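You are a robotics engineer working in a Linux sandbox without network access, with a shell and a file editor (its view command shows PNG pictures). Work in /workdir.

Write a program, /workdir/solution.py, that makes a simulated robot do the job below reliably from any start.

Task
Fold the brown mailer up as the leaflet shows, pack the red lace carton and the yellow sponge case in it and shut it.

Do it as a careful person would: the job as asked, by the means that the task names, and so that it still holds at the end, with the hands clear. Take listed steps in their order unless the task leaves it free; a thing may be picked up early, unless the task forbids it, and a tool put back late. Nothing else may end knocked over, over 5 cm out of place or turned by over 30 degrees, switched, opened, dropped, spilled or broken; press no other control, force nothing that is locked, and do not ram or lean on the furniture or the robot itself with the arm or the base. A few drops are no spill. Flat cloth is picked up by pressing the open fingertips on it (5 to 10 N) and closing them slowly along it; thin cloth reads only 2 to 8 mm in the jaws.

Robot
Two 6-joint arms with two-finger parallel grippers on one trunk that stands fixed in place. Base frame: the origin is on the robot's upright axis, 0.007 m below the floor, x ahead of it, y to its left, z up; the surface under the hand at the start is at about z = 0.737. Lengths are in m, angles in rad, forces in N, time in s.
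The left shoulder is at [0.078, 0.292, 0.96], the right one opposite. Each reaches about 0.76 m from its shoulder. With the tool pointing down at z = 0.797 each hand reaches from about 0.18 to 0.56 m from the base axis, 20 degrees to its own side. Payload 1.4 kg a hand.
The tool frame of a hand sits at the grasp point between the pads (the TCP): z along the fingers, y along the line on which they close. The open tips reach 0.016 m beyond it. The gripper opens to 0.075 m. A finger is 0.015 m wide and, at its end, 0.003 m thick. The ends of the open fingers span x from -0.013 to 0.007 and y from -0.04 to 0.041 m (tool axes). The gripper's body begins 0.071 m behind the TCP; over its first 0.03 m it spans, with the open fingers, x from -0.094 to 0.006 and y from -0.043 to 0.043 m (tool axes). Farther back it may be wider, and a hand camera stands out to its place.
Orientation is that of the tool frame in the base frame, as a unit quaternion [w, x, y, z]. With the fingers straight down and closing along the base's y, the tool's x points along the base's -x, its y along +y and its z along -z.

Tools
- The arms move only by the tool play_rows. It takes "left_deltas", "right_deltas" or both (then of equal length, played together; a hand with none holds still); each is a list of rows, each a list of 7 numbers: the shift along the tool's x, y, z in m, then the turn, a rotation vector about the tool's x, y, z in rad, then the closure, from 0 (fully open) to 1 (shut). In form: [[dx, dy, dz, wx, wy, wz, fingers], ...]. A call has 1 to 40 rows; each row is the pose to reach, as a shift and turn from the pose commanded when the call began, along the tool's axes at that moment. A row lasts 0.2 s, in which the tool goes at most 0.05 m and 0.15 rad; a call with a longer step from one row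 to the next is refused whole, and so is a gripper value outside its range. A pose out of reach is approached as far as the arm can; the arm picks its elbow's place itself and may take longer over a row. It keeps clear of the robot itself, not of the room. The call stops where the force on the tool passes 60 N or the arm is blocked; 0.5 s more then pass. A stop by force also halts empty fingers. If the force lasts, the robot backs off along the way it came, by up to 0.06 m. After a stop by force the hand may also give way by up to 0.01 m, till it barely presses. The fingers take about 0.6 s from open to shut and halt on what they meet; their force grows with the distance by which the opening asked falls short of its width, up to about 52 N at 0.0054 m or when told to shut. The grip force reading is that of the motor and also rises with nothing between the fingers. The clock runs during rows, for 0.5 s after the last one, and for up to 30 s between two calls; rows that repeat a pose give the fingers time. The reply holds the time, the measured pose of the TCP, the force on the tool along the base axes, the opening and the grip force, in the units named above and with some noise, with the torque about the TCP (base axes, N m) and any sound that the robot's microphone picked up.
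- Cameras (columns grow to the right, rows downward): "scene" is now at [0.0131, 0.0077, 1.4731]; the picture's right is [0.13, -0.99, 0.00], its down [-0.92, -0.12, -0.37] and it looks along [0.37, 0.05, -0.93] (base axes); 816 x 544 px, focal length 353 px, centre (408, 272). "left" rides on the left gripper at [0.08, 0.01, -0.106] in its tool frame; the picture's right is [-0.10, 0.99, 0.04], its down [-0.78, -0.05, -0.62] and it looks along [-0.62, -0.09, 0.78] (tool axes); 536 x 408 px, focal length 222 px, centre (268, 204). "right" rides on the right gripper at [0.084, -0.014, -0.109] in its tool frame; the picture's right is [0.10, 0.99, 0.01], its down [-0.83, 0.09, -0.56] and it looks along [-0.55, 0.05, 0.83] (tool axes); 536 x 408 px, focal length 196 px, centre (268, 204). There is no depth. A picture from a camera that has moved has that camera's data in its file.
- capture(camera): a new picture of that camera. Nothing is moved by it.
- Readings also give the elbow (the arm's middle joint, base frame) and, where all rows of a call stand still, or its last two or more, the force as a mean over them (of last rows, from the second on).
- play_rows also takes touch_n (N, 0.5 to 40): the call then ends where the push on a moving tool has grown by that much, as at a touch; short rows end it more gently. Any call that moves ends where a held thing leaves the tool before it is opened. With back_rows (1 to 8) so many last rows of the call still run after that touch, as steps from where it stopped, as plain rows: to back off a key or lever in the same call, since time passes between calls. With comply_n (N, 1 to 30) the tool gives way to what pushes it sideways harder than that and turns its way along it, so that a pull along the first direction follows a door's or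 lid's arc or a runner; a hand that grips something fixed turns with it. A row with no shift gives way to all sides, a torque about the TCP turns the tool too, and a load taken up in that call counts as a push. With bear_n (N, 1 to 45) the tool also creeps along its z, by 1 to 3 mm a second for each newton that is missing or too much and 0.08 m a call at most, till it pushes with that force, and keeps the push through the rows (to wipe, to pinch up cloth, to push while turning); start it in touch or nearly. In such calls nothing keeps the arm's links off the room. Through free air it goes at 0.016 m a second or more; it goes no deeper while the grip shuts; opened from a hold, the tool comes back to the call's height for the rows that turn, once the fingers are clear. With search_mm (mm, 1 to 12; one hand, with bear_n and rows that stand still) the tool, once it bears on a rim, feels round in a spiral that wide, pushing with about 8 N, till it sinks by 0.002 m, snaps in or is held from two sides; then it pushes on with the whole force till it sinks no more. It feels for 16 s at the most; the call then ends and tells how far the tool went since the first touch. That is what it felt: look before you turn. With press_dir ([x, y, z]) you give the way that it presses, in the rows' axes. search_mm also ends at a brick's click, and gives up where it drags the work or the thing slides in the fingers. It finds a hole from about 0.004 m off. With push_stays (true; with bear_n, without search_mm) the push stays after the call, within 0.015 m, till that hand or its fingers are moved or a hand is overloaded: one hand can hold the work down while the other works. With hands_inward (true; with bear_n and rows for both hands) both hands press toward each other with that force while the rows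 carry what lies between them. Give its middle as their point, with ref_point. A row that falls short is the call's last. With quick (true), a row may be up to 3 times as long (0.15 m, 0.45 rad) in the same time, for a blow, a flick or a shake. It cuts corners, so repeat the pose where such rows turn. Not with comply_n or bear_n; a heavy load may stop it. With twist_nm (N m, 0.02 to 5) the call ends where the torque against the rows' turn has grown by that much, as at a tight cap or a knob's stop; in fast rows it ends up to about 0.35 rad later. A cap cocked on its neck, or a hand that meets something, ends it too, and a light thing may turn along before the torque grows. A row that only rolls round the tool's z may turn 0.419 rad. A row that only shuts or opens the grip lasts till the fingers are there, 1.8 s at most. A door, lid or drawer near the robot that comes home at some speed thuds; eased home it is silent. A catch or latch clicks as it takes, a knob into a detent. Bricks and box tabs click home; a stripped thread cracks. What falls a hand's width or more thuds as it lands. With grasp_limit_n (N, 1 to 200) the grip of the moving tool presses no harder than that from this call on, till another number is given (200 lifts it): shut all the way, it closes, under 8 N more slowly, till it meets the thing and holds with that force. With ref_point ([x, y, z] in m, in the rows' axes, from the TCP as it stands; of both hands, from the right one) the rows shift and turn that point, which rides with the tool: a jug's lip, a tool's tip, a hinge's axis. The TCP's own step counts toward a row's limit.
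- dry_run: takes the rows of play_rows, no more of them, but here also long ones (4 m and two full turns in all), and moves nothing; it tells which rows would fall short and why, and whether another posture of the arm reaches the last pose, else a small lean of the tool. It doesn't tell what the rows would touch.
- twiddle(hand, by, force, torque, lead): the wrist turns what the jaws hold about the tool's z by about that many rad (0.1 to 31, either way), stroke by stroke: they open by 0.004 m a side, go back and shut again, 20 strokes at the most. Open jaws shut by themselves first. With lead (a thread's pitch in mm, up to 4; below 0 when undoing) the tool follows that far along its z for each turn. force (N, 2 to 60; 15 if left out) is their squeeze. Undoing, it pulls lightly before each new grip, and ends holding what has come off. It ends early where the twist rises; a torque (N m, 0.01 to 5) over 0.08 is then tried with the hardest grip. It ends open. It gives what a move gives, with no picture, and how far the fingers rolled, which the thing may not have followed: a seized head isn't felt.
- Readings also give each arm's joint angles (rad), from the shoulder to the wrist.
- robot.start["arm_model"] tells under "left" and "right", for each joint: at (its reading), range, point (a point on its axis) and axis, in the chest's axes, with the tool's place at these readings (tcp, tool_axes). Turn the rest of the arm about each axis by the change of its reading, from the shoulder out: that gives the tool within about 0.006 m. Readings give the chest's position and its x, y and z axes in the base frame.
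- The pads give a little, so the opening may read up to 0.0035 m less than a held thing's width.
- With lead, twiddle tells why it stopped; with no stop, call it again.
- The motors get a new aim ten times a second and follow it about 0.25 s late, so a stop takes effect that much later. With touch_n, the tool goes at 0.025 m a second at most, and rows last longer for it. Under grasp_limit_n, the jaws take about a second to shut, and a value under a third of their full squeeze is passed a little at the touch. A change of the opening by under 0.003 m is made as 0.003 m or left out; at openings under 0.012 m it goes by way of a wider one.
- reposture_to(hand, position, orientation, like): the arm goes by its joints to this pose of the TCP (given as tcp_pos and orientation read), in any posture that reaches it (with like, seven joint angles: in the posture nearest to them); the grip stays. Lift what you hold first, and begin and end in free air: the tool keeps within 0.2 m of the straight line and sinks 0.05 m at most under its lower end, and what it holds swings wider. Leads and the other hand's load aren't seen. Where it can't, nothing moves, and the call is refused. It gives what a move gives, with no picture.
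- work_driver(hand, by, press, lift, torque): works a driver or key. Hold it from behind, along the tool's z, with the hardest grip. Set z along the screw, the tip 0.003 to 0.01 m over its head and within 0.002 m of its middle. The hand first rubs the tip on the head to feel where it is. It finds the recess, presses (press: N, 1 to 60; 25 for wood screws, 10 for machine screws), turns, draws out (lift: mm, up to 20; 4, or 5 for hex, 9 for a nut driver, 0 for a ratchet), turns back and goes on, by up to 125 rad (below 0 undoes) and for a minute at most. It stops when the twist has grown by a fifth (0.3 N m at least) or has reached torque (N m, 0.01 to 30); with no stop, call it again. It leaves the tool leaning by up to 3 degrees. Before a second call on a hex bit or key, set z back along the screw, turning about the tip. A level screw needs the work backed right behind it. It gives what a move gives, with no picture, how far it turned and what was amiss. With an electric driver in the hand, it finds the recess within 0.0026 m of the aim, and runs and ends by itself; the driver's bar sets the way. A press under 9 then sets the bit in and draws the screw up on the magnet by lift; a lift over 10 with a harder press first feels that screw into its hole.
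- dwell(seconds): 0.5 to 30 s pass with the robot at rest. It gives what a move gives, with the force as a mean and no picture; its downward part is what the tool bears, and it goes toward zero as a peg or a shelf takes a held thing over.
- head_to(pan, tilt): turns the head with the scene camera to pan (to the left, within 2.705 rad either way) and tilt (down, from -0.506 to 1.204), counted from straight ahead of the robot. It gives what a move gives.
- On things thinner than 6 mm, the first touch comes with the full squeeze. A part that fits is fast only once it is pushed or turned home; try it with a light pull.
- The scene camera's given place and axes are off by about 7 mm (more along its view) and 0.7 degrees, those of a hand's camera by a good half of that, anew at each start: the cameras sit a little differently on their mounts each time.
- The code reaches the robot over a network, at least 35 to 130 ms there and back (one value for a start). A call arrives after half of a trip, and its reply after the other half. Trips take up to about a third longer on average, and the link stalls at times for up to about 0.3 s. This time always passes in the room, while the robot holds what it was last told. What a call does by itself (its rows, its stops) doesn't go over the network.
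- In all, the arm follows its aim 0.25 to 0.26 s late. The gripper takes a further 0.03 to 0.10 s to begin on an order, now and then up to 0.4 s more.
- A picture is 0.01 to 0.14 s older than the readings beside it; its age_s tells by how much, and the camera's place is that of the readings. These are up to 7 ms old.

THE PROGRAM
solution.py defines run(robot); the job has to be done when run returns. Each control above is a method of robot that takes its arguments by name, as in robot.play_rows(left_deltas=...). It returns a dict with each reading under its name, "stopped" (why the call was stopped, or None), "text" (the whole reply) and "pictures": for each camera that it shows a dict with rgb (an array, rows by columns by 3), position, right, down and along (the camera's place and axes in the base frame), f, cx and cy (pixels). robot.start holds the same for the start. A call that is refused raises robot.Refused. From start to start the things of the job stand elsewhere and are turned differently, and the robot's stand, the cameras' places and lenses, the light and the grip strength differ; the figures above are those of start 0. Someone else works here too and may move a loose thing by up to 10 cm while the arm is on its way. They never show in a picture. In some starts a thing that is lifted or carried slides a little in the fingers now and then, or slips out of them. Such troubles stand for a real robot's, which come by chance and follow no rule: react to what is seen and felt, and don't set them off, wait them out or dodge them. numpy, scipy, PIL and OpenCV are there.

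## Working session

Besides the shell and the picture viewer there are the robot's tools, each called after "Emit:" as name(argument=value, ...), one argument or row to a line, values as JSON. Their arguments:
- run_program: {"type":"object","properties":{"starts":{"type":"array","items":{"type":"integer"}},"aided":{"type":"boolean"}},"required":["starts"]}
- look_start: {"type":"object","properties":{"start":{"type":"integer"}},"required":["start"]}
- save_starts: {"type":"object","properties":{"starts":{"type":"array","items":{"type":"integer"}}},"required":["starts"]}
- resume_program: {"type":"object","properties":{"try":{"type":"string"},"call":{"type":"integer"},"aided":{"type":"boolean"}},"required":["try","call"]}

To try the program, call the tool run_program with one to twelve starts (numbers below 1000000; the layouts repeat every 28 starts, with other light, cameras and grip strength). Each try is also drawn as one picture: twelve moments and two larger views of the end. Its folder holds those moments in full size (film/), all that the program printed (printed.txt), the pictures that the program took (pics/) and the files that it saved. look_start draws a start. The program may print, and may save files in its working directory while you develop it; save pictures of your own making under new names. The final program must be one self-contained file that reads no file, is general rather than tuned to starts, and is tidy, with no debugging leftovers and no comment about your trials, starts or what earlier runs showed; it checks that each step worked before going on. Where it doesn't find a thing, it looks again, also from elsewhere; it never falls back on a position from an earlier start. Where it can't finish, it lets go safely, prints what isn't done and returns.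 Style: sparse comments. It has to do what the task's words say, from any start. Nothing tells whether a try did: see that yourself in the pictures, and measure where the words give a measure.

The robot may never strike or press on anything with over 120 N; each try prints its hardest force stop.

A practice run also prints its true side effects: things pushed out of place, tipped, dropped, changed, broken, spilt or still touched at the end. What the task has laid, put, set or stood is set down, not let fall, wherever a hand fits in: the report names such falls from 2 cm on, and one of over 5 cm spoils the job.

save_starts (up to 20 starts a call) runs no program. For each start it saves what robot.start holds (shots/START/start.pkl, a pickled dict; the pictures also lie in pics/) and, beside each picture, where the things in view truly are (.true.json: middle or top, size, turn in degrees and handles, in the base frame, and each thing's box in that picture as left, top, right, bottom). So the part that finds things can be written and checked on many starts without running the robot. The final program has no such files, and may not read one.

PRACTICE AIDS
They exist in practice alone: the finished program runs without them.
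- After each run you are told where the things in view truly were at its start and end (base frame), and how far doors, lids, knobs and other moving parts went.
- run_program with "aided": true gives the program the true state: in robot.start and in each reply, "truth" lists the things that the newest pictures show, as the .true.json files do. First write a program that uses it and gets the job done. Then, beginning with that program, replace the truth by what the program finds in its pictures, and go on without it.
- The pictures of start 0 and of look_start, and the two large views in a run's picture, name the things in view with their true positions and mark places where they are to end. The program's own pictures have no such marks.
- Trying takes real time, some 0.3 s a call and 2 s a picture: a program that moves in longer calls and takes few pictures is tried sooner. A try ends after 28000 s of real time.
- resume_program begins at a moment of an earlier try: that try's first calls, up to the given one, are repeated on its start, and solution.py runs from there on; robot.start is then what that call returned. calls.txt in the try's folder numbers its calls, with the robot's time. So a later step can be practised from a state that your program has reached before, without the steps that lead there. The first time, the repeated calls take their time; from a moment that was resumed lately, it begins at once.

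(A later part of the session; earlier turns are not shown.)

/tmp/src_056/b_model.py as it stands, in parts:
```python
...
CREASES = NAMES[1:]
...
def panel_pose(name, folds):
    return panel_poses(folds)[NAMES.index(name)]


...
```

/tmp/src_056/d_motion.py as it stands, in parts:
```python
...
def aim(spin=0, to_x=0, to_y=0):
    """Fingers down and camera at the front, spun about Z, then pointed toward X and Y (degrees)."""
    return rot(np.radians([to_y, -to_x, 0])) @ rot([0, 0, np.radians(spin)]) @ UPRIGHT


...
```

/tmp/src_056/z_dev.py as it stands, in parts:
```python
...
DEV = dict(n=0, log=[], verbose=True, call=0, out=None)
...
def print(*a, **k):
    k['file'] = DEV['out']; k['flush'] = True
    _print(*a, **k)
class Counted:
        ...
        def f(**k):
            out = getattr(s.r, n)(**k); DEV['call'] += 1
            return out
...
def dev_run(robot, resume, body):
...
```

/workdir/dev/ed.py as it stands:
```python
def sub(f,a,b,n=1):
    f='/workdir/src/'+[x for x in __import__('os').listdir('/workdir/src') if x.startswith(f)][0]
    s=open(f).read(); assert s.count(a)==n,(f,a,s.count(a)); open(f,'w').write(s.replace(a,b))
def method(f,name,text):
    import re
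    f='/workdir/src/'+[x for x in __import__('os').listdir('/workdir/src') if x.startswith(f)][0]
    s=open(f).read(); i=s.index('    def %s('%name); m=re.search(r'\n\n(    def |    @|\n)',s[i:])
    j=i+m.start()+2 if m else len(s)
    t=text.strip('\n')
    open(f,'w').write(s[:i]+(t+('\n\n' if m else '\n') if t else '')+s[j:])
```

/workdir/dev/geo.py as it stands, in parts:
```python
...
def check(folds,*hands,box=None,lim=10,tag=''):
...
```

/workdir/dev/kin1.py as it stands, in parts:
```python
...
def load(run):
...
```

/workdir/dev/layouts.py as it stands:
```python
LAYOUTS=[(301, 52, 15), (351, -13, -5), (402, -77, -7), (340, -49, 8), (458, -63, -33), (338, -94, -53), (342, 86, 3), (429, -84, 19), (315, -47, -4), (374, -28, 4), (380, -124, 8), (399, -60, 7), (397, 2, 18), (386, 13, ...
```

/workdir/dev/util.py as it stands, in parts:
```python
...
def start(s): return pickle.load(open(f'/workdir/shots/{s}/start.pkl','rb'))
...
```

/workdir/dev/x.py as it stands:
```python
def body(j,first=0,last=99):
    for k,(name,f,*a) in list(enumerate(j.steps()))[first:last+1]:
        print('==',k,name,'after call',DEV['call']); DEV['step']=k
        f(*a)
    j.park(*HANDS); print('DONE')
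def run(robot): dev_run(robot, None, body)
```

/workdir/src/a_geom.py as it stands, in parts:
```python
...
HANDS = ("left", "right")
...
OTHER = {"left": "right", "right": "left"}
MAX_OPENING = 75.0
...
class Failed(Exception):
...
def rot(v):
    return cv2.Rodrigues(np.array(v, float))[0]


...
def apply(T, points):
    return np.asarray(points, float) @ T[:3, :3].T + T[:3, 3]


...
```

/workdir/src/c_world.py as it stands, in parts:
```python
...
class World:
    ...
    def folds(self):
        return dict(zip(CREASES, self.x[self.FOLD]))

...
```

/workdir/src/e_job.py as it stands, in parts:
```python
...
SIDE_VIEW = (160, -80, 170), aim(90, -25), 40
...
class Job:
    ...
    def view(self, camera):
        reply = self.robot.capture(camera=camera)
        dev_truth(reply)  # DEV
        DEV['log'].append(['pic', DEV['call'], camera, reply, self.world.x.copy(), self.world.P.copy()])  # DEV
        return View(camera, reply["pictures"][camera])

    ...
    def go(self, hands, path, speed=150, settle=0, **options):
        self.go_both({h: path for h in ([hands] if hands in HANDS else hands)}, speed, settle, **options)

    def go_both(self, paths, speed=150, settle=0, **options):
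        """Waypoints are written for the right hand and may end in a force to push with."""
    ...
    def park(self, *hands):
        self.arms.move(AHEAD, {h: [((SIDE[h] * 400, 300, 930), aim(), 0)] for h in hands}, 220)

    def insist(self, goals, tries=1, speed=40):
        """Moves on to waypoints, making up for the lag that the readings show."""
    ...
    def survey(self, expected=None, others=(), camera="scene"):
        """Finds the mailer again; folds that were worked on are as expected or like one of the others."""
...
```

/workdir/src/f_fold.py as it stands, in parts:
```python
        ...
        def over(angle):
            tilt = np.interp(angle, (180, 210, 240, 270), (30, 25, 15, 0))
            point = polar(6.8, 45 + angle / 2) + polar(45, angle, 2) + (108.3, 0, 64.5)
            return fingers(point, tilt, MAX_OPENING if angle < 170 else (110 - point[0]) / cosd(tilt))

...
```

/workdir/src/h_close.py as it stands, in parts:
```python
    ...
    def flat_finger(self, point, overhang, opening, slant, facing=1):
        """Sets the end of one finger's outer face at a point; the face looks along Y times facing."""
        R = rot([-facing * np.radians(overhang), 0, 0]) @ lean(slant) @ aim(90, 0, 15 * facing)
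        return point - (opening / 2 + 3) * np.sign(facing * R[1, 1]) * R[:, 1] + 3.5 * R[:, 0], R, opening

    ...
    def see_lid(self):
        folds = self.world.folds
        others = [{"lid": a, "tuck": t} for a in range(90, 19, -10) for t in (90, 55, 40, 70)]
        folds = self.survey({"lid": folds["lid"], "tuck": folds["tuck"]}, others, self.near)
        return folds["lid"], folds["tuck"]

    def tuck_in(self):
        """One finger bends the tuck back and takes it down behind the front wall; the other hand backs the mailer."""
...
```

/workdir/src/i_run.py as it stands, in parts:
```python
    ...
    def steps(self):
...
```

```bash
cd /workdir && for s in 8 24; do echo "#### $s"; awk '/^== 16/{p=1} p' runs/062_start$s/log.txt | cut -c1-190 | head -22; done; echo "#### 13 (056)"; awk '/^== 16/{p=1} p' runs/056_start13/log.txt | cut -c1-190 | head -24; sed -n '/def tuck_in/,$p' /tmp/src_056/h_close.py | tail -22
```

```text
#### 8
== 16 tuck the lid in after call 262
#263 t535 | L [-159,-80,171] e[1,0,1] F[1,3,1] w40 | R [159,59,168] e[-1,-1,-2] F[-2,-7,-1] w0 
#264 t538 | L [-28,-133,128] e[-3,-2,0] F[-3,-3,0] w40 | R [-5,71,38] e[-1,-2,-4] F[1,6,-2] w0 
#265 t540 | L [-24,-114,123] e[-2,-2,1] F[0,-1,1] w40 | R [-4,72,43] e[-1,-3,-3] F[1,-1,-2] w0 BOX[0.386,-0.042,0.725] -91.0 0 tuck=54
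#266 t541 | L [-25,-107,107] e[-1,-6,1] F[3,4,0] w40 | R [-4,74,43] e[-2,-2,-2] F[0,-1,1] w0 BOX[0.388,-0.042,0.725] -91.0 0 tuck=67
#267 t542 | L [-26,-95,93] e[-2,-8,0] F[0,-2,3] w40 | R [-4,75,43] e[-2,0,-1] F[0,-1,1] w0 BOX[0.39,-0.042,0.725] -92.0 0 tuck=81
#268 t543 | L [-27,-83,80] e[-3,-9,0] F[-1,-3,3] w40 | R [-4,76,42] e[-3,3,-1] F[-1,9,-1] w0 BOX[0.391,-0.042,0.725] -93.0 0 tuck=93
#269 t544 | L [-26,-72,65] e[-3,-10,-2] F[-1,-3,3] w40 | R [-4,76,42] e[-3,6,-1] F[-1,7,1] w0 BOX[0.392,-0.042,0.725] -93.0 0 lid=52 tuck=105
#270 t545 | L [-25,-72,64] e[-3,-10,-4] F[-2,-4,0] w40 | R [-4,75,42] e[-3,8,-1] F[-2,8,0] w0 BOX[0.391,-0.043,0.725] -93.0 0 
#271 t546 | L [-26,-69,52] e[-3,-8,-1] F[-1,-3,4] w40 lid=57 tuck=110
#272 t547 | L [-25,-67,39] e[-2,-5,0] F[-1,-1,4] w40 lid=62 tuck=112
#273 t548 | L [-25,-63,28] e[-1,0,2] F[-1,-2,7] w40 front=89 lid=66 tuck=114
#274 t550 | L [-23,-70,28] e[2,2,4] F[2,2,1] w40 | R [-4,71,40] e[0,-4,-2] F[0,-6,2] w0 BOX[0.391,-0.042,0.725] -93.0 0 
#275 t552 | R [51,7,126] e[-2,-1,-1] F[-1,6,0] w0 
#276 t555 | R [53,-10,93] e[-3,1,3] F[3,3,8] w0 BOX[0.391,-0.042,0.725] -92.0 0 back=90 lid=72
#277 t559 | L [-27,-105,83] e[-1,2,0] F[1,2,-6] w40 | r [47,-16,95] e[-8,-6,5] F[0,0,7] w0 BOX[0.37,-0.008,0.763] -86.0 20 front=85 back=86 lid=84 tuck=97
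#278 t561 | L [-163,-80,170] e[-3,0,0] F[2,3,-1] w40 | r [53,-14,90] e[-3,-3,1] F[-1,0,2] w0 BOX[0.352,0.102,0.725] -87.0 0 front=89 back=89 lid=49 tuck=67
#279 t566 | R [57,-17,63] e[-2,-1,1] F[0,0,1] w0 
#280 t569 | R [159,-82,169] e[-1,-2,-1] F[0,4,1] w40 
  TRUE [0.352, 0.102, 0.725] -87.0 tilt 0 front=89 back=89 lid=49 tuck=67 Lwing=88 Louter=90 Ltop=90 Linner=89 Rwing=88 Router=90 Rtop=91 Rinner=88
  MOVED 0.43844008445739746 [-36 120   0   3]
  seen 43 scene 239 of 366 [358.9  97.5 723.1 -87.9] front=88 back=89 lid=89 tuck=90 Lfe=90 Lbe=90 Lwing=82 Louter=87 Ltop=85 Linner=90 Rfe=88 Rbe=88 Rwing=90 Router=91 Rtop=86 Rinner=90
#### 24
== 16 tuck the lid in after call 259
#260 t524 | L [-161,-80,170] e[-1,0,0] F[0,5,0] w40 | R [160,61,169] e[0,1,-1] F[0,-6,-1] w0 
#261 t527 | L [-25,-135,130] e[0,-3,0] F[-2,1,2] w40 | R [-3,72,40] e[1,-1,-2] F[0,6,-2] w0 
#262 t528 | L [-25,-114,123] e[1,-2,-1] F[-3,-6,0] w40 | R [-4,73,42] e[0,-1,-2] F[1,1,-1] w0 BOX[0.397,-0.002,0.723] -94.0 0 tuck=54
#263 t529 | L [-27,-107,109] e[-1,-5,-1] F[0,-1,2] w40 | R [-5,74,42] e[-1,-1,-2] F[1,1,-2] w0 BOX[0.399,-0.001,0.723] -95.0 0 tuck=66
#264 t530 | L [-27,-96,95] e[-2,-8,-1] F[-1,-2,3] w40 | R [-5,76,43] e[-2,2,-1] F[-2,6,-2] w0 BOX[0.402,-0.002,0.723] -96.0 0 tuck=79
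#265 t532 | L [-27,-85,80] e[-4,-11,-2] F[-2,-2,3] w40 | R [-4,76,43] e[-2,5,0] F[-1,6,0] w0 BOX[0.402,-0.002,0.723] -97.0 0 lid=49 tuck=92
#266 t533 | L [-26,-71,63] e[-5,-10,-5] F[1,1,-1] w40 | R [-4,76,43] e[-3,8,0] F[0,7,0] w0 BOX[0.403,-0.003,0.723] -97.0 0 lid=52 tuck=108
#267 t534 | L [-26,-71,65] e[-5,-10,-6] F[-2,-2,-2] w40 | R [-3,75,43] e[-2,10,1] F[-1,7,1] w0 BOX[0.402,-0.003,0.723] -97.0 0 
#268 t535 | L [-26,-70,50] e[-6,-9,-4] F[-3,-1,3] w40 lid=58 tuck=111
#269 t536 | L [-25,-68,38] e[-5,-8,-3] F[-3,-4,5] w40 | r [-4,77,43] e[-2,12,1] F[0,9,-1] w0 BOX[0.403,-0.004,0.723] -97.0 0 front=89 lid=64
#270 t537 | L [-25,-64,29] e[-4,-3,-1] F[-3,-4,7] w40 | r [-3,79,42] e[-2,13,1] F[1,5,0] w0 back=90 lid=68
#271 t538 | L [-22,-68,28] e[3,4,4] F[2,1,2] w40 | R [-4,75,41] e[0,-1,-1] F[2,-7,2] w0 BOX[0.404,-0.004,0.723] -97.0 0 tuck=113
#272 t541 | R [52,9,126] e[-1,0,-2] F[-2,5,0] w0 
#273 t543 | R [54,-9,94] e[-2,2,5] F[4,1,10] w0 BOX[0.404,-0.003,0.723] -96.0 0 lid=72
#274 t547 | L [-28,-105,81] e[-3,3,-2] F[2,3,-6] w40 | r [45,-13,98] e[-11,-2,9] F[0,0,7] w0 BOX[0.384,0.038,0.761] -88.0 20 front=85 back=85 lid=83 tuck=97
#275 t549 | L [-159,-82,171] e[1,-2,1] F[-1,-3,-1] w40 | r [52,-11,92] e[-4,0,3] F[0,0,2] w0 BOX[0.389,0.142,0.723] -96.0 0 front=89 back=89 lid=49 tuck=67
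#276 t554 | R [60,-18,62] e[0,-1,0] F[1,0,1] w0 
#277 t557 | R [159,-80,170] e[-1,0,0] F[-2,3,0] w39 
  TRUE [0.389, 0.142, 0.723] -96.0 tilt 0 front=89 back=89 lid=49 tuck=67 Lwing=88 Louter=90 Ltop=90 Linner=89 Rwing=88 Router=90 Rtop=90
  MOVED 0.4812081456184387 [-16 120   0  -3]
  seen 43 scene 284 of 417 [392.4 136.8 726.3 -97. ] front=89 back=91 lid=88 tuck=86 Lfe=83 Lbe=82 Lwing=85 Louter=90 Ltop=88 Linner=90 Rfe=85 Rbe=85 Rwing=88 Router=89 Rtop=88 Rinner=90
#### 13 (056)
== 16 tuck the lid in after call 277
#278 t545 | L [-160,58,166] e[0,-2,-4] F[1,-5,-1] w0 | R [159,-80,171] e[-1,0,1] F[3,-2,-1] w40 
#279 t548 | L [5,73,40] e[1,-1,-2] F[2,8,-3] w0 | R [26,-129,132] e[0,-1,0] F[4,-2,0] w40 BOX[0.376,0.019,0.733] -93.0 0 
#280 t549 | L [4,73,40] e[1,-3,-4] F[1,2,-2] w0 | R [26,-113,124] e[1,-3,0] F[5,-5,0] w40 tuck=54
#281 t551 | L [4,76,43] e[1,-1,-2] F[-1,-4,1] w0 | R [27,-104,110] e[2,-5,0] F[3,-4,1] w40 BOX[0.381,0.019,0.733] -92.0 0 tuck=66
#282 t552 | L [4,77,42] e[2,2,-2] F[1,8,0] w0 | R [27,-94,95] e[3,-7,0] F[-3,1,0] w40 BOX[0.382,0.019,0.733] -92.0 0 tuck=79
#283 t553 | L [5,77,42] e[3,5,-2] F[1,10,-1] w0 | R [27,-84,80] e[5,-9,-1] F[1,-3,2] w40 lid=49 tuck=93
#284 t554 | L [5,76,42] e[4,6,-1] F[1,9,-3] w0 | R [27,-72,65] e[6,-10,-3] F[1,-2,4] w40 BOX[0.382,0.019,0.733] -91.0 0 lid=52 tuck=106
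#285 t555 | L [4,75,42] e[4,8,-1] F[1,7,1] w0 | R [26,-71,65] e[6,-10,-4] F[5,-4,1] w40 BOX[0.382,0.02,0.733] -91.0 0 
#286 t556 | R [26,-71,51] e[7,-10,-3] F[2,-3,3] w40 lid=58 tuck=110
#287 t557 | R [26,-70,39] e[6,-9,-2] F[2,-5,5] w39 front=89 back=90 lid=64
#288 t558 | l [4,80,42] e[4,12,-1] F[-1,7,1] w0 | R [25,-70,29] e[6,-8,-1] F[4,-7,9] w39 front=86 back=87 lid=71 tuck=106
#289 t559 | L [4,79,40] e[0,5,-2] F[-2,-3,3] w0 | R [24,-70,28] e[-2,1,2] F[-3,2,0] w40 tuck=108
#290 t562 | L [-52,7,125] e[1,-1,-2] F[1,5,-1] w0 BOX[0.381,0.021,0.733] -90.0 0 lid=70
#291 t564 | L [-53,-8,93] e[5,7,6] F[-4,1,11] w0 | r [24,-73,27] e[-2,-1,1] F[-2,0,0] w40 front=85 lid=76 tuck=104
#292 t568 | l [-52,-11,90] e[6,4,4] F[0,0,5] w0 | R [25,-107,83] e[0,0,0] F[0,1,-2] w40 BOX[0.377,0.019,0.733] -91.0 0 front=88 back=90 tuck=98
#293 t570 | R [160,-82,171] e[0,-2,1] F[1,-3,-2] w40 
#294 t574 | L [-53,-14,66] e[6,1,4] F[0,0,6] w0 front=89 back=91 lid=92 tuck=88
#295 t577 | L [-161,-81,168] e[-1,-1,-2] F[0,1,-2] w40 
  TRUE [0.377, 0.019, 0.733] -91.0 tilt 0 front=89 lid=92 tuck=88 Lwing=89 Louter=90 Ltop=86 Linner=94 Rfe=90 Rwing=89 Router=90 Rtop=89 Rinner=91
  seen 47 scene 325 of 341 [373.7  19.8 733.9 -91.1] front=91 back=91 lid=89 tuck=90 Lfe=90 Lbe=90 Lwing=88 Louter=88 Ltop=87 Linner=90 Rfe=85 Rbe=84 Rwing=90 Router=90 Rtop=86 Rinner=90
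  TRUE [0.377, 0.019, 0.733] -91.0 tilt 0 front=89 lid=92 tuck=88 Lwing=89 Louter=90 Ltop=86 Linner=94 Rfe=90 Rwing=89 Router=90 Rtop=89 Rinner=91
  seen 48 left 343 of 417 [374.6  22.2 733.8 -90. ] front=91 back=92 lid=84 tuck=91 Lfe=90 Lbe=90 Lwing=89 Louter=89 Ltop=87 Linner=90 Rfe=85 Rbe=84 Rwing=90 Router=89 Rtop=84 Rinner=91
Traceback (most recent call last):
```

```bash
cd /workdir && for d in runs/0[2-5]*; do [ -f $d/log.txt ] && grep -qE "lid=(6|7)[0-9]" $d/log.txt && echo "$d: $(grep -E '^#' $d/log.txt | grep -oE '(lid=-?[0-9]+ )?tuck=-?[0-9]+|lid=-?[0-9]+' | tail -22 | sed 's/lid=/L/; s/ tuck=/T/; s/tuck=/T/' | tr '\n' ' ')"; done; ls runs/047*; cat dev/geo.py | head -50
```

```text
runs/050_start13: L1T-2 L-19T99 L4T57 L-1T52 L14T55 L23T60 L33 L42 L49 L50T56 L56 L59T69 L65T56 L74T52 L78 L82 L74 L84 L55 
runs/052_start13: T52 T64 L53T82 T96 L55T99 T101 T98 L70T46 L82 L87 T45 T34 L66T46 
runs/053_start13: T64 L53T82 T96 L54T107 L59T112 L67T108 L75T102 L73T106 L74T105 T104 T98 L81T96 L86T93 L90T90 L92T88 
runs/056_start13: L-19T100 L6T56 L1T52 L17 L56T53 L81T52 L47 T54 T66 T79 L49T93 L52T106 L58T110 L64 L71T106 T108 L70 L76T104 T98 L92T88 
calls.txt
film
film.png
log.pkl
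log.txt
printed.txt
solution.py
import sys,os; sys.path.insert(0,'/workdir'); sys.path.insert(0,'/workdir/dev')
from solution import *
from builtins import print
import util
from scipy.spatial import cKDTree
def xmin(d): return -np.interp(d,[0,52,60,66,87],[11,51,68,93,93])
def parts(w):
    P={}
    for s in (1,-1):
        P['f%+d'%s]=np.array([(x,s*(w/2+y),-d) for d in np.arange(0,82,3.) for x in np.linspace(4,xmin(d),int((4-xmin(d))/3)+1) for y in np.linspace(0,3+.27*d,2+int(d/15))])
    P['body']=np.array([(x,y,-d) for d in np.arange(81,118,6.) for x in np.linspace(6,-94,21) for y in np.linspace(-43,43,18)])
    P['wrist']=np.array([(-44+33*cosd(a),33*sind(a),-d) for d in np.arange(117,215,8.) for a in range(0,360,15)])
    P['cam']=np.array([(84+x,y,-130+z) for x in (-14,-7,0,7,14) for y in np.linspace(-25,25,9) for z in (-14,-7,0,7,14)]+[(x,0,-135) for x in range(-10,80,4)])
    return P
def dist_panel(name,T,pts):
    q=apply(inv(T),pts); o=PANELS[name][3][:,:2]; a,b=o,np.roll(o,-1,0)
    t=np.clip(((q[:,None,:2]-a)*(b-a)).sum(2)/((b-a)**2).sum(1),0,1)
    d=np.linalg.norm(q[:,None,:2]-a-t[...,None]*(b-a),axis=2).min(1)*~in_polygon(PANELS[name][3],q)
    return np.hypot(d,q[:,2]-1.5)-1.5
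BOX=planar(390,0,732,-90)
def check(folds,*hands,box=None,lim=10,tag=''):
    box=BOX if box is None else box
    poses=panel_poses(folds); clouds=[]; out=tag
    for h,p,R,w in hands:
        T=sided(h,pose(p,R)); P=parts(w); W={k:apply(T,v) for k,v in P.items()}; clouds.append(np.vstack(list(W.values())))
        q=joints_for(h,box@T@inv(TIP)); out+=' %s jm%.2f'%(h[0].upper(),joint_margin(q))
        if not np.isnan(q).any():
            _,pts,ax=chain(h,q); a5=ax[4]*SIDE[h]; u=ax[3]; v5=np.cross(a5,u)
            W['motor']=apply(inv(box),[pts[4]+d*a5+33*(cosd(a)*u+sind(a)*v5) for d in range(0,101,10) for a in range(0,360,20)]); P['motor']=0*W['motor']-180
        cx,wx=apply(box@T,(84,0,-125))[0],apply(box@T,(-44,0,-182))[0]
        if cx<205: out+=' CAM%.0f'%cx
        if wx<210: out+=' WRIST%.0f'%wx
        for k,v in W.items():
            i=v[:,2].argmin()
            if v[i,2]<lim and P[k][i,2]<-3: out+=' %s/table=%.0f'%(k,v[i,2])
            for n,Tp in zip(NAMES,poses):
                d=dist_panel(n,Tp,v); i=d.argmin()
                if d[i]<lim: out+=' %s/%s=%.0f@%.0f'%(k,dev_short({n:0})[:-2],d[i],-P[k][d<max(d[i],0)+.01,2].min())
    if len(clouds)>1: out+=' hands %.0f'%cKDTree(clouds[0]).query(clouds[1])[0].min()
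    print(out)
def draw(folds,*hands,k=.8):
    poses=panel_poses(folds); ims=[]
    for ax,lo,hi in (((0,2),(-260,-10),(260,290)),((1,2),(-220,-10),(230,290)),((0,1),(-260,-170),(260,130))):
        im=np.full((int((hi[1]-lo[1])*k),int((hi[0]-lo[0])*k),3),255,np.uint8)
        px=lambda v:np.round(np.c_[(v[:,ax[0]]-lo[0])*k,(hi[1]-v[:,ax[1]])*k]).astype(np.int32)
        for (h,p,R,w),c in zip(hands,((120,120,255),(60,190,60))):
            for v in parts(w).values():
                for u in px(apply(sided(h,pose(p,R)),v)): cv2.circle(im,tuple(u),0,c,-1)
        for n,T in zip(NAMES,poses): cv2.polylines(im,[px(apply(T,PANELS[n][3]))],True,(170,60,0),1)
        ims.append(im)
```

```bash
cd /workdir && cut -c1-190 runs/052_start13/log.txt | head -16; sed -n '/^def body/,$p' runs/052_start13/solution.py | head -30; sed -n '/def tuck_in/,/^$/p' runs/052_start13/solution.py | head -30; sed -n '/^def body/,$p' runs/050_start13/solution.py | head -30; grep -A8 "lid=50 tuck=56" runs/050_start13/log.txt | cut -c1-190
```

```text
#274 t589 | L [-162,62,170] e[-2,2,0] F[1,-8,0] w0 | R [149,-92,193] e[-1,-2,3] F[1,-4,-2] w40 BOX[0.421,0.009,0.733] -90.0 0 
  TRUE [0.421, 0.009, 0.733] -90.0 tilt 0 front=90 back=91 lid=55 tuck=51 Lwing=88 Louter=90 Ltop=91 Rwing=88 Router=90 Rtop=89
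  TRUE [0.421, 0.009, 0.733] -90.0 tilt 0 front=90 back=91 lid=55 tuck=51 Lwing=88 Louter=90 Ltop=91 Rwing=88 Router=90 Rtop=89
  seen 1 scene 287 of 329 [418.6  11.9 734.6 -89.8] front=90 back=91 lid=54 tuck=51 Lfe=90 Lbe=90 Lwing=88 Louter=90 Ltop=91 Linner=88 Rfe=90 Rbe=90 Rwing=88 Router=89 Rtop=89 Rinner=90
#277 t592 | L [3,76,41] e[-1,1,-1] F[1,8,-3] w0 | R [25,-137,117] e[-1,-2,4] F[2,0,1] w40 
  TRUE [0.421, 0.009, 0.733] -90.0 tilt 0 front=90 back=91 lid=55 tuck=51 Lwing=88 Louter=90 Ltop=91 Rfe=90 Rwing=88 Router=90 Rtop=89
#279 t594 | L [4,74,43] e[0,2,0] F[-1,-6,0] w0 | R [28,-120,105] e[1,-4,4] F[2,-5,2] w40 BOX[0.422,0.009,0.733] -90.0 0 tuck=52
#280 t595 | L [5,76,44] e[1,3,2] F[1,7,-2] w0 | R [28,-111,95] e[3,-9,3] F[2,-4,1] w40 BOX[0.425,0.009,0.733] -90.0 0 tuck=64
#281 t596 | L [5,78,42] e[2,7,2] F[2,5,0] w0 | R [27,-96,81] e[5,-12,1] F[1,-1,3] w40 BOX[0.426,0.01,0.733] -89.0 0 lid=53 tuck=82
#282 t597 | L [5,78,42] e[3,11,2] F[2,7,0] w0 | R [27,-83,68] e[6,-13,-1] F[1,-3,3] w40 BOX[0.427,0.01,0.733] -89.0 0 tuck=96
#283 t598 | L [3,77,43] e[2,14,3] F[1,11,0] w0 | R [26,-79,61] e[7,-13,-3] F[-3,3,-2] w40 BOX[0.427,0.011,0.733] -89.0 0 lid=55 tuck=99
#284 t599 | L [3,76,43] e[2,16,4] F[0,9,2] w0 | R [26,-79,62] e[7,-13,-4] F[1,-3,-2] w40 BOX[0.426,0.011,0.733] -88.0 0 
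#285 t600 | L [3,76,43] e[1,18,5] F[0,9,1] w0 | R [26,-79,62] e[8,-12,-4] F[2,-2,-1] w40 
  TRUE [0.426, 0.011, 0.733] -88.0 tilt 0 front=90 back=91 lid=54 tuck=99 Lwing=88 Louter=90 Ltop=91 Linner=88 Rfe=90 Rwing=88 Router=90 Rtop=89
  TRUE [0.426, 0.011, 0.733] -88.0 tilt 0 front=90 back=91 lid=54 tuck=99 Lwing=88 Louter=90 Ltop=91 Linner=88 Rfe=90 Rwing=88 Router=90 Rtop=89
#288 t601 | L [4,76,42] e[1,19,5] F[-2,7,4] w0 | R [27,-77,57] e[9,-11,4] F[7,-11,22] w39 front=91 tuck=101
def body(j):
    ff=j.flat_finger
    j.go_both({'left':[((160,60,170),aim(90,-45),0)],'right':[((150,-90,190),aim(90,-25),40)]})
    dev_sync(j)
    B=ff((-5,71,45),5,0,58,-1)
    j.go_both({'left':[ff((40,85,100),5,0,58,-1),ff((0,81,45),5,0,58,-1),B],'right':[ff((60,-125,160),20,40,25),ff((25,-112,112),20,40,25)]},100)
    j.view('right')
    for p,o in (((25,-95,104),20),((25,-82,96),16),((25,-70,86),10),((25,-60,76),3)):
        j.insist({'left':B,'right':ff(p,o,40,25)})
    j.insist({'left':B,'right':ff((25,-57,71),-3,40,25)},3)
    j.view('right'); j.view('scene')
    j.insist({'left':B,'right':ff((25,-57,57),-3,40,25)},2)
    j.view('right')
    j.go_both({'left':[B],'right':[ff((25,-58,56),-5,40,25)]},30)
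    j.go('left',[ff((30,78,90),5,0,58,-1),j.on_lid(55,0,30,45,85)],80)
    for a in (55,62,68,73): j.go('left',[j.on_lid(a,4,0,45,85)],30)
    j.view('right')
    j.go('right',[ff((25,-60,72),-5,40,25),ff((25,-85,90),0,40,25),ff((90,-95,110),10,40,25)],30)
    j.view('right')
    for a in (80,86,90): j.go('left',[j.on_lid(a,8,0,45,95)],30)
    j.go('left',[j.on_lid(90,20,0,45,95)],30,30)
    j.view('right')
    j.go('left',[j.on_lid(90,0,40,45,95)],30,15); j.view('right'); j.view('scene')
    j.go('left',[j.on_lid(90,0,40,45,95)],30,35); j.view('right')
def run(robot): dev_run(robot, ('050_start13',273), body)
def body(j):
    HIGH=((190,20,205),aim(90,-50),0)
    for hand,top in (('right',158),):
        j.go(HANDS,[HIGH])
        j.pinch(OTHER[hand],(64,69,180),aim(90,-52),approach=75)
        j.crease_wing(hand,top); j.view('scene')
        j.release(OTHER[hand],retreat=75)
    j.go('left',[((170,-60,170),aim(90,-45),0)]); j.go('right',[((130,50,230),aim(90,-45),0)])
    dev_sync(j)
    j.pinch('left',(68,-67,49),aim(90,-48))
    j.crease_tuck('right',105); j.view('scene')
    j.go('right',[((120,20,260),aim(90,-45,15),0),j.on_tuck(0,55,0,25)]); j.view('scene')
    j.go('right',[j.on_tuck(a,60) for a in (0,8,15)],40); j.view('scene')
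    j.release('left',retreat=90)
    for a in (25,35,44,52): j.go('right',[j.on_tuck(a,65)],40)
    j.view('scene'); j.view('left'); assert DEV['f']['lid']>40
    j.go('left',[((160,30,150),aim(90,-40),0),j.on_lid(52,0,30,100),j.on_lid(52,0,15)]); j.go('left',[j.on_lid(52,8)],30)
    for a,f in ((80,5),(95,7),(112,8)): j.go('right',[j.on_tuck(52,a,f,0,35)],40)
    j.view('right')
    for a in (58,64,70): j.go_both({'right':[j.on_tuck(a,112,8,0,35)],'left':[j.on_lid(a,12)]},30)
    j.view('right')
    j.go('right',[j.on_tuck(70,100,0,20,10),j.on_lid(70,0,25,65,145),j.on_lid(72,0,15,65,120)],60)
    j.go('right',[j.on_lid(78,5,0,65,120)],30)
    j.go('left',[j.on_lid(75,0,40,100)],60)
    j.go('right',[j.on_lid(90,5,0,65,120)],30)
    j.go('right',[j.on_lid(90,15,0,65,120)],30,30)
    j.go('right',[j.on_lid(90,0,60,65,120)],30); j.view('left'); j.view('scene')
def run(robot): dev_run(robot, ('049_start13',225), body)
#259 t562 | L [8,41,90] e[6,19,7] F[-2,-1,3] w0 | r [29,-56,142] e[-2,-1,5] F[-1,2,2] w0 lid=50 tuck=56
#260 t563 | l [7,38,89] e[5,15,6] F[-1,1,4] w0 | R [31,-62,128] e[-2,-5,4] F[-3,2,1] w0 lid=56
#261 t564 | l [6,36,89] e[4,13,6] F[-1,-2,3] w0 | R [31,-59,120] e[-2,-13,1] F[0,-2,1] w0 lid=59 tuck=69
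#262 t565 | R [30,-45,118] e[-2,-13,0] F[1,-3,4] w0 BOX[0.422,0.006,0.733] -91.0 0 lid=65 tuck=56
  TRUE [0.422, 0.006, 0.733] -91.0 tilt 0 front=90 lid=65 tuck=55 Lwing=88 Louter=90 Ltop=91 Linner=88 Rfe=90 Rwing=88 Router=90 Rtop=89 Rinner=90
#264 t566 | L [5,31,81] e[7,19,6] F[-2,-3,4] w0 | R [31,-38,111] e[0,-2,4] F[1,0,2] w0 lid=74 tuck=52
#265 t567 | L [5,31,79] e[8,18,8] F[2,8,3] w0 | R [31,-40,99] e[0,-2,3] F[0,1,2] w0 lid=78
#266 t568 | L [5,30,76] e[8,17,8] F[1,3,3] w0 | R [29,-40,87] e[0,-1,3] F[0,0,4] w0 lid=82
  TRUE [0.422, 0.006, 0.733] -91.0 tilt 0 front=90 lid=82 tuck=51 Lwing=89 Louter=90 Ltop=91 Linner=88 Rfe=90 Rwing=89 Router=90 Rtop=89 Rinner=90
```

```bash
cd /workdir && cat dev/ed.py dev/build.sh dev/both.sh; grep -n "== 16" runs/06*/log.txt runs/056*/log.txt; cp -r src /tmp/src_062; cd dev; python3 - <<'E'
from ed import *
method('h','tuck_in','''    def tuck_in(self, bend=110):
        """One pad bends the tuck and takes it down behind the front wall, where the other finger takes the lid over."""
        def fingers(panel, point, lid, finger, opening=60, to_y=17, tuck=0):
            R = rot([np.radians(to_y), 0, 0]) @ aim(90, -20)
            point = apply(panel_pose(panel, {"back": 89.5, "lid": lid, "tuck": tuck}), point)
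            return point - finger * opening / 2 * R[:, 1] - 4 * R[:, 0], R, opening

        def bending(lid, tuck, gap=0):
            return fingers("tuck", (15, 295, -gap), lid, 1, tuck=tuck)

        def closing(lid, gap=0):
            return fingers("lid", (15, 197.5, -gap), lid, -1, MAX_OPENING, np.interp(lid, (72, 90), (13, 6)))

        def stop(x, y, z):
            return self.flat_finger((x, y, z), 5, 0, 58, -1)

        back, backing = self.near, stop(-15, 69, 45)
        hand = OTHER[back]
        lid, tuck = self.world.folds["lid"], self.world.folds["tuck"]
        self.go_both({back: [((160, 60, 170), aim(90, -45), 0)], hand: [SIDE_VIEW]})
        self.go_both({back: [stop(40, 85, 100), stop(-10, 81, 45), backing],
                      hand: [bending(lid, tuck, 45), bending(lid, tuck, 15)]}, 100)
        self.go(hand, [bending(lid, tuck), bending(max(59, lid + 6), tuck)], 40)
        for angle in np.linspace(tuck, bend, 5)[1:]:
            self.insist({back: backing, hand: bending(58, angle)})
        self.insist({back: backing, hand: bending(59, bend)})
        self.view(hand)  # DEV
        for angle in (65, 70):
            self.insist({back: backing, hand: bending(angle, bend - (angle - 65) / 2)})
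        self.view(hand)  # DEV
        self.go_both({back: [backing], hand: [bending(70, 104)]}, 30)
        self.go(hand, [closing(73), closing(78)], 30)
        self.view(hand)  # DEV
        self.go(back, [stop(-10, 81, 45), stop(40, 85, 100), ((160, 60, 170), aim(90, -45), 0)], 100)
        self.go(hand, [(*closing(a), (0, 0, -8)) for a in (82, 87, 91)], 30, 15)
        self.go_both({hand: [closing(90, 40), SIDE_VIEW], back: [SIDE_VIEW]}, 80)
        self.survey({"lid": 90, "tuck": 90})
        if self.see_lid()[0] < 86:
            raise Failed("the lid does not stay shut")
''')
E
cd ..; dev/build.sh x.py; cd dev; python3 - <<'E'
from geo import *
def fingers(panel, point, lid, finger, opening=60, to_y=17, tuck=0):
    R = rot([np.radians(to_y), 0, 0]) @ aim(90, -20)
    point = apply(panel_pose(panel, {"back": 89.5, "lid": lid, "tuck": tuck}), point)
    return point - finger * opening / 2 * R[:, 1] - 4 * R[:, 0], R, opening
print(aim(90,-20).round(2))
F={k:90 for k in CREASES}
st=Job.flat_finger(None,np.array((-15,69,45.)),5,0,58,-1)
for l,t in ((49,52),(59,52),(58,80),(59,110),(70,108)):
    w=fingers('tuck',(15,295,0),l,1,tuck=t); check({**F,'lid':l,'tuck':t},('right',*w),('left',*st),tag='%d %d %s'%(l,t,w[0]))
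for l in (73,78,91):
    w=fingers('lid',(15,197.5,0),l,-1,75,np.interp(l,(72,90),(13,6))); check({**F,'lid':l,'tuck':np.interp(l,(70,90),(101,90))},('right',*w),('left',*st),tag='%d %s'%(l,w[0]))
E
```

```text
def sub(f,a,b,n=1):
    f='/workdir/src/'+[x for x in __import__('os').listdir('/workdir/src') if x.startswith(f)][0]
    s=open(f).read(); assert s.count(a)==n,(f,a,s.count(a)); open(f,'w').write(s.replace(a,b))
def method(f,name,text):
    import re
    f='/workdir/src/'+[x for x in __import__('os').listdir('/workdir/src') if x.startswith(f)][0]
    s=open(f).read(); i=s.index('    def %s('%name); m=re.search(r'\n\n(    def |    @|\n)',s[i:])
    j=i+m.start()+2 if m else len(s)
    t=text.strip('\n')
    open(f,'w').write(s[:i]+(t+('\n\n' if m else '\n') if t else '')+s[j:])
#!/bin/bash
# usage: build.sh exp.py
cd /workdir && cat src/a_geom.py src/b_model.py src/c_world.py src/d_motion.py src/e_job.py src/[f-y]_*.py src/z_dev.py dev/$1 > solution.py && python3 -m py_compile solution.py
#!/bin/bash
# both.sh "places" "steps": dry run on layout 13, the job elsewhere
cd /workdir; (cat dev/x_dry.py dev/layouts.py dev/x.py; echo "def run(robot):
    if [t['centre'] for t in robot.start['truth'] if t['name']=='brown mailer'][0][:2]!=[0.386,0.013]: return dev_run(robot,None,body)
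    dry(robot,$1,$2)") > dev/x_tmp.py; dev/build.sh x_tmp.py
runs/060_start5/log.txt:338:== 16 tuck the lid in after call 270
runs/062_start24/log.txt:325:== 16 tuck the lid in after call 259
runs/062_start8/log.txt:328:== 16 tuck the lid in after call 262
runs/056_start13/log.txt:354:== 16 tuck the lid in after call 277
[[ 0.94 -0.   -0.34]
 [-0.   -1.    0.  ]
 [-0.34  0.   -0.94]]
49 52 [ 11.241 -37.275 155.47 ] R jm0.99 f+1/tuck=1@0 L jm0.54 f+1/back=3@0 f+1/lid=5@12 f-1/back=-1@48 f-1/lid=-1@48 body/lid=-0@81 hands 49
59 52 [ 11.241 -49.307 131.213] R jm1.07 f+1/tuck=1@0 L jm0.54 f+1/back=3@0 f+1/lid=5@12 f-1/back=-1@48 f-1/lid=-1@48 body/lid=4@81 hands 61
58 80 [ 11.241 -39.341 118.884] R jm1.08 f+1/tuck=0@0 L jm0.54 f+1/back=3@0 f+1/lid=5@12 f-1/back=-1@48 f-1/lid=-1@48 body/lid=4@81 hands 52
59 110 [ 11.241 -23.856 107.563] R jm1.10 f+1/tuck=-1@0 L jm0.54 f+1/back=3@0 f+1/lid=5@12 f-1/back=-1@48 f-1/lid=-1@48 body/lid=4@81 hands 37
70 108 [ 11.241 -29.208  84.298] R jm1.05 f+1/front=9@0 f+1/tuck=-1@0 f-1/lid=1@0 L jm0.54 f+1/back=3@0 f+1/lid=5@12 f-1/back=-1@48 f-1/lid=-1@48 body/lid=9@81 hands 44
73 [ 11.241 -34.246  79.524] R jm1.09 f+1/front=5@0 f+1/tuck=7@0 f-1/lid=1@0 L jm0.54 f+1/back=3@0 f+1/lid=5@12 f-1/back=-1@48 f-1/lid=-1@48 hands 35
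78 [ 11.241 -36.119  75.083] R jm1.11 f+1/front=5@0 f+1/tuck=8@0 f-1/lid=1@0 L jm0.54 f+1/back=3@0 f+1/lid=5@12 f-1/back=-1@48 f-1/lid=-1@48 hands 34
91 [ 11.241 -38.398  62.845] R jm1.11 f+1/front=8@0 f-1/lid=1@0 L jm0.54 f+1/back=3@0 f+1/lid=5@12 f-1/back=-1@48 f-1/lid=-1@48 hands 27
```

```bash
cd /workdir/dev; python3 - <<'E'
from geo import *
F={k:90 for k in CREASES}
for ln,xw,xs,sl,oh in ((35,15,-15,58,5),(40,15,-15,58,5),(40,15,-15,58,0),(40,15,-15,62,0),(45,15,-15,58,2)):
  def fingers(panel, point, lid, finger, opening=60, to_y=17, tuck=0):
    R = rot([np.radians(to_y), 0, 0]) @ aim(90, -ln)
    point = apply(panel_pose(panel, {"back": 89.5, "lid": lid, "tuck": tuck}), point)
    return point - finger * opening / 2 * R[:, 1] - 4 * R[:, 0], R, opening
  st=Job.flat_finger(None,np.array((xs,69,45.)),oh,0,sl,-1)
  print(ln,xw,xs,sl,oh)
  for l,t in ((59,110),(70,108)):
    w=fingers('tuck',(xw,295,0),l,1,tuck=t); check({**F,'lid':l,'tuck':t},('right',*w),('left',*st),tag='%d %d'%(l,t),lim=4)
  for l in (73,):
    w=fingers('lid',(xw,197.5,0),l,-1,75,np.interp(l,(72,90),(13,6))); check({**F,'lid':l,'tuck':np.interp(l,(70,90),(101,90))},('right',*w),('left',*st),tag='%d'%(l),lim=-5)
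E
```

```text
35 15 -15 58 5
59 110 R jm0.88 f+1/tuck=-1@0 L jm0.54 f+1/back=3@0 f-1/back=-1@48 f-1/lid=-1@48 hands 41
70 108 R jm0.83 f+1/tuck=-1@0 f-1/lid=1@0 L jm0.54 f+1/back=3@0 f-1/back=-1@48 f-1/lid=-1@48 hands 47
73 R jm0.87 L jm0.54 hands 39
40 15 -15 58 5
59 110 R jm0.82 f+1/tuck=-1@0 L jm0.54 f+1/back=3@0 f-1/back=-1@48 f-1/lid=-1@48 hands 42
70 108 R jm0.77 f+1/tuck=-1@0 f-1/lid=1@0 L jm0.54 f+1/back=3@0 f-1/back=-1@48 f-1/lid=-1@48 hands 50
73 R jm0.81 L jm0.54 hands 42
40 15 -15 58 0
59 110 R jm0.82 f+1/tuck=-1@0 L jm0.51 f+1/back=4@0 f-1/back=1@45 f-1/lid=1@42 hands 53
70 108 R jm0.77 f+1/tuck=-1@0 f-1/lid=1@0 L jm0.51 f+1/back=4@0 f-1/back=1@45 f-1/lid=1@42 hands 60
73 R jm0.81 L jm0.51 hands 52
40 15 -15 62 0
59 110 R jm0.82 f+1/tuck=-1@0 L jm0.44 f+1/back=4@0 f-1/back=1@54 f-1/lid=1@54 body/lid=2@81 hands 56
70 108 R jm0.77 f+1/tuck=-1@0 f-1/lid=1@0 L jm0.44 f+1/back=4@0 f-1/back=1@54 f-1/lid=1@54 hands 63
73 R jm0.81 L jm0.44 hands 55
45 15 -15 58 2
59 110 R jm0.76 f+1/tuck=-1@0 L jm0.52 f+1/back=4@0 f-1/back=0@42 f-1/lid=0@42 hands 50
70 108 R jm0.71 f+1/tuck=-1@0 f-1/lid=1@0 L jm0.52 f+1/back=4@0 f-1/back=0@42 f-1/lid=0@42 hands 58
73 R jm0.75 L jm0.52 hands 50
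```

```bash
cd /workdir/dev; python3 - <<'E'
from ed import *
sub('h','@ aim(90, -20)','@ aim(90, -35)')
sub('h','self.flat_finger((x, y, z), 5, 0, 58, -1)','self.flat_finger((x, y, z), 0, 0, 58, -1)')
sub('h','stop(-15, 69, 45)','stop(-20, 68, 45)')
sub('h','''        self.go(hand, [closing(73), closing(78)], 30)
''','''        self.go_both({back: [stop(-10, 81, 45)], hand: [closing(73), closing(78)]}, 30)
''')
sub('h','self.go(back, [stop(-10, 81, 45), stop(40','self.go(back, [stop(40')
E
cat > x_res.py <<'E'
def body(j,first=0,last=99):
    for k,(name,f,*a) in list(enumerate(j.steps()))[first:last+1]:
        print('==',k,name,'after call',DEV['call']); DEV['step']=k
        f(*a)
    j.park(*HANDS); print('DONE')
def run(robot):
    import glob
    t=robot.start['time_s']
    for r,c in RES:
        e=[e for e in pickle.load(open('/workdir/runs/%s/log.pkl'%r,'rb')) if e[0]=='play' and e[1]<=c][-1]
        if np.allclose(e[2]['left_tcp_pos']+e[2]['right_tcp_pos'],robot.start['left_tcp_pos']+robot.start['right_tcp_pos'],atol=0.002): break
    else: raise SystemExit('no match')
    def b(j):
        for k,v in SET.get(r,{}).items(): setattr(j,k,v)
        body(j,*STEPS)
    dev_run(robot,(r,c),b)
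E
cat > res.sh <<'E'
#!/bin/bash
# res.sh "[(run,call),..]" "first,last" ["{run:{attr:val}}"]
cd /workdir; (cat dev/x_res.py; echo "RES=$1; STEPS=$2; SET=${3:-dict()}") > dev/x_tmp.py; dev/build.sh x_tmp.py
E
chmod +x res.sh; ./res.sh "[('060_start5',270),('062_start24',259),('062_start8',262),('056_start13',277)]" 16,16
```

```text
(no output)
```

Emit:
resume_program(
  try="062_start8",
  call=262,
  aided=true,
)

```text
start 8: the program ran to its end; ended at 563 s after 20 calls; force stops 0; side effects: none; picture: runs/063_start8/film.png
truly, at the start (base frame, m): brown mailer middle [0.315, -0.047, 0.725], turned -94.0 degrees; red lace carton middle [0.389, 0.291, 0.733], turned -83.0 degrees; brown mailer inside top [0.319, -0.047, 0.727], turned -94.0 degrees; yellow sponge case middle [0.299, -0.406, 0.733], turned 11.0 degrees; brown mailer left outer wall middle [0.326, 0.093, 0.725], turned to 0.0 degrees (shut 90.0, open 0.0); brown mailer left wall top middle [0.329, 0.128, 0.725], turned to 0.0 degrees (shut 90.0, open 0.0); brown mailer left inner wall middle [0.331, 0.162, 0.725], turned to 0.0 degrees (shut 90.0, open 0.0); brown mailer left front ear middle [0.229, 0.095, 0.725], turned to -0.0 degrees (shut 90.0, open 0.0); brown mailer left back ear middle [0.422, 0.081, 0.725], turned to 0.0 degrees (shut 90.0, open 0.0); brown mailer right outer wall middle [0.305, -0.186, 0.725], turned to 0.0 degrees (shut 90.0, open 0.0); brown mailer right wall top middle [0.302, -0.221, 0.725], turned to 0.0 degrees (shut 90.0, open 0.0); brown mailer front wall middle [0.218, -0.039, 0.725], turned to 0.0 degrees (shut 90.0, open 0.0); brown mailer right front ear middle [0.209, -0.174, 0.725], turned to -0.0 degrees (shut 90.0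, open 0.0); brown mailer back wall middle [0.413, -0.054, 0.725], turned to -0.0 degrees (shut 90.0, open 0.0); brown mailer right inner wall middle [0.3, -0.255, 0.725], turned to 0.0 degrees (shut 90.0, open 0.0); brown mailer right back ear middle [0.402, -0.188, 0.725], turned to 0.0 degrees (shut 90.0, open 0.0)
truly, at the end (base frame, m): brown mailer middle [0.395, -0.039, 0.725], turned -93.0 degrees; red lace carton middle [0.407, 0.003, 0.736], turned -2.0 degrees; brown mailer right lid wing middle [0.386, -0.136, 0.804], turned to 88.2 degrees (shut 90.0, open 0.0); brown mailer left lid wing middle [0.397, 0.059, 0.804], turned to 88.2 degrees (shut 90.0, open 0.0); brown mailer right wall top middle [0.39, -0.144, 0.788], turned to 91.0 degrees (shut 90.0, open 0.0); brown mailer left wall top middle [0.401, 0.066, 0.789], turned to 90.3 degrees (shut 90.0, open 0.0); brown mailer tuck flap middle [0.324, -0.035, 0.851], turned to 46.5 degrees (shut 90.0, open 0.0); brown mailer left front ear middle [0.364, 0.068, 0.756], turned to 89.6 degrees (shut 90.0, open 0.0); brown mailer right outer wall middle [0.389, -0.147, 0.757], turned to 89.6 degrees (shut 90.0, open 0.0); brown mailer left outer wall middle [0.401, 0.07, 0.757], turned to 89.6 degrees (shut 90.0, open 0.0); brown mailer left inner wall middle [0.401, 0.063, 0.757], turned to 89.0 degrees (shut 90.0, open 0.0); brown mailer lid middle [0.405, -0.039, 0.823], turned to 56.6 degrees (shut 90.0, open 0.0); brown mailer front wall middle [0.329, -0.035, 0.757], turned to 90.3 degrees (shut 90.0, open 0.0); brown mailer back wall middle [0.461, -0.042, 0.757], turned to 91.2 degrees (shut 90.0, open 0.0); red t-shirt middle [0.642, -0.443, 0.756], its own corners (two of the hem, then the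 upper outer ends) [[0.563, -0.441, 0.725], [0.635, -0.439, 0.725], [0.682, -0.546, 0.725], [0.595, -0.362, 0.725]], the middle of its top edge [0.723, -0.474, 0.729], 20% lying open
truly, parts that move: brown mailer left outer wall turns from 90 (shut) to 0 (open) degrees: 0 at the start, -0.1 to 90.4 on the way, 89.6 at the end; brown mailer left wall top turns from 90 (shut) to 0 (open) degrees: 0 at the start, 0 to 92.2 on the way, 90.3 at the end; brown mailer left inner wall turns from 90 (shut) to 0 (open) degrees: 0 at the start, 0 to 115.3 on the way, 89 at the end; brown mailer left front ear turns from 90 (shut) to 0 (open) degrees: -0 at the start, -29.3 to 148.2 on the way, 89.6 at the end; brown mailer left back ear turns from 90 (shut) to 0 (open) degrees: 0 at the start, 0 to 150.5 on the way, 89.6 at the end; brown mailer right outer wall turns from 90 (shut) to 0 (open) degrees: 0 at the start, 0 to 90.4 on the way, 89.6 at the end; brown mailer right wall top turns from 90 (shut) to 0 (open) degrees: 0 at the start, 0 to 99.2 on the way, 91 at the end; brown mailer front wall turns from 90 (shut) to 0 (open) degrees: 0 at the start, 0 to 147.4 on the way, 90.3 at the end
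```

```bash
cd /workdir; dev/log | cut -c1-200
```

```text
/workdir/runs/063_start8
== 16 tuck the lid in after call 262
#263 t535 | L [-160,-81,170] e[0,-1,0] F[1,4,1] w40 | R [159,59,168] e[-1,-1,-2] F[-2,-5,-1] w0 BOX[0.384,-0.042,0.725] -90.0 0 
#264 t539 | L [-14,-38,174] e[-2,1,1] F[1,0,1] w61 | R [-19,68,40] e[-1,-3,-2] F[0,9,-4] w0 BOX[0.383,-0.041,0.725] -90.0 0 
#265 t540 | L [-12,-49,132] e[-1,1,-1] F[0,0,3] w61 lid=58 tuck=53
#266 t541 | L [-12,-47,127] e[-1,-1,-1] F[-2,-3,1] w61 | R [-20,71,42] e[-1,-3,-1] F[0,-5,2] w0 BOX[0.385,-0.043,0.725] -90.0 0 lid=61
#267 t542 | L [-12,-43,120] e[0,-5,0] F[-3,-5,3] w61 | R [-19,72,42] e[-1,-2,-1] F[-1,1,1] w0 BOX[0.387,-0.043,0.725] -90.0 0 lid=62 tuck=60
#268 t543 | L [-12,-37,113] e[-1,-9,-1] F[-4,-7,2] w61 | R [-19,74,41] e[-2,1,-1] F[0,2,1] w0 BOX[0.39,-0.043,0.725] -90.0 0 lid=63 tuck=71
#269 t544 | L [-13,-28,108] e[-2,-14,-4] F[1,-3,0] w61 | R [-19,75,41] e[-3,6,-2] F[-2,10,-4] w0 BOX[0.392,-0.043,0.725] -92.0 0 tuck=85
#270 t545 | L [-13,-26,108] e[-3,-16,-5] F[-3,-7,2] w61 | R [-19,75,41] e[-3,10,-2] F[-1,11,-2] w0 BOX[0.392,-0.044,0.725] -92.0 0 tuck=88
  TRUE [0.392, -0.044, 0.725] -92.0 tilt 0 front=90 back=91 lid=62 tuck=88 Lfe=90 Lbe=90 Lwing=88 Louter=90 Ltop=90 Linner=89 Rbe=90 Rwing=88
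#272 t546 | L [-12,-28,95] e[-3,-17,-6] F[1,-2,3] w61 | R [-18,74,41] e[-2,12,-2] F[0,9,-2] w0 BOX[0.391,-0.045,0.725] -92.0 0 lid=67 tuck=91
#273 t547 | L [-12,-30,86] e[-4,-17,-4] F[-4,-7,9] w61 | R [-18,73,41] e[-1,14,-3] F[1,11,0] w0 BOX[0.39,-0.045,0.725] -92.0 0 lid=71
  TRUE [0.39, -0.045, 0.725] -92.0 tilt 0 front=90 back=91 lid=71 tuck=90 Lfe=90 Lbe=90 Lwing=89 Louter=90 Ltop=90 Linner=89 Rbe=90 Rwing=89
#275 t549 | L [-12,-38,84] e[0,-6,-1] F[3,3,0] w61 | R [-19,74,39] e[0,4,-3] F[1,-4,2] w0 lid=74 tuck=77
#276 t550 | L [-11,-36,79] e[1,0,3] F[0,0,3] w75 | R [-10,83,39] e[-1,-1,-3] F[-1,-4,2] w0 BOX[0.393,-0.046,0.725] -92.0 0 lid=76 tuck=64
  TRUE [0.393, -0.046, 0.725] -92.0 tilt 0 front=90 back=91 lid=76 tuck=64 Lfe=90 Lbe=90 Lwing=89 Louter=90 Ltop=90 Linner=89 Rbe=90 Rwing=89
#278 t553 | R [158,59,168] e[-2,-1,-2] F[1,6,0] w0 
#279 t558 | L [-11,-35,66] e[10,9,11] F[-1,-2,10] w75 BOX[0.396,-0.046,0.725] -92.0 0 lid=87 tuck=43
#280 t562 | L [-162,-79,170] e[-2,1,0] F[-1,-1,-3] w40 | R [161,-81,169] e[1,-1,-1] F[0,2,-1] w40 BOX[0.395,-0.039,0.725] -93.0 0 tuck=46
  TRUE [0.395, -0.039, 0.725] -93.0 tilt 0 front=90 back=91 lid=57 tuck=46 Lfe=90 Lwing=88 Louter=90 Ltop=90 Linner=89 Rwing=88 Router=90 Rtop=91
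  MOVED 0.9673991799354553 [12  0  0 -3]
  seen 1 scene 315 of 338 [401.2 -43.1 723.2 -93.3] front=88 back=92 lid=89 tuck=90 Lfe=90 Lbe=90 Lwing=82 Louter=88 Ltop=85 Linner=90 Rfe=86 Rbe=86 Rwing=90 Router=91 Rtop=86 Rinner=90
  TRUE [0.395, -0.039, 0.725] -93.0 tilt 0 front=90 back=91 lid=57 tuck=46 Lfe=90 Lwing=88 Louter=90 Ltop=90 Linner=89 Rwing=88 Router=90 Rtop=91
  seen 2 right 281 of 373 [400.4 -40.3 723.3 -93.5] front=89 back=91 lid=56 tuck=47 Lfe=90 Lbe=90 Lwing=82 Louter=88 Ltop=85 Linner=90 Rfe=84 Rbe=85 Rwing=90 Router=91 Rtop=86 Rinner=90
Traceback (most recent call last):
  File "solution.py", line 1359, in dev_run
    body(job)
  File "solution.py", line 1395, in b
    body(j,*STEPS)
  File "solution.py", line 1384, in body
    f(*a)
  File "solution.py", line 1250, in tuck_in
    raise Failed("the lid does not stay shut")
<run_path>.Failed: the lid does not stay shut
```

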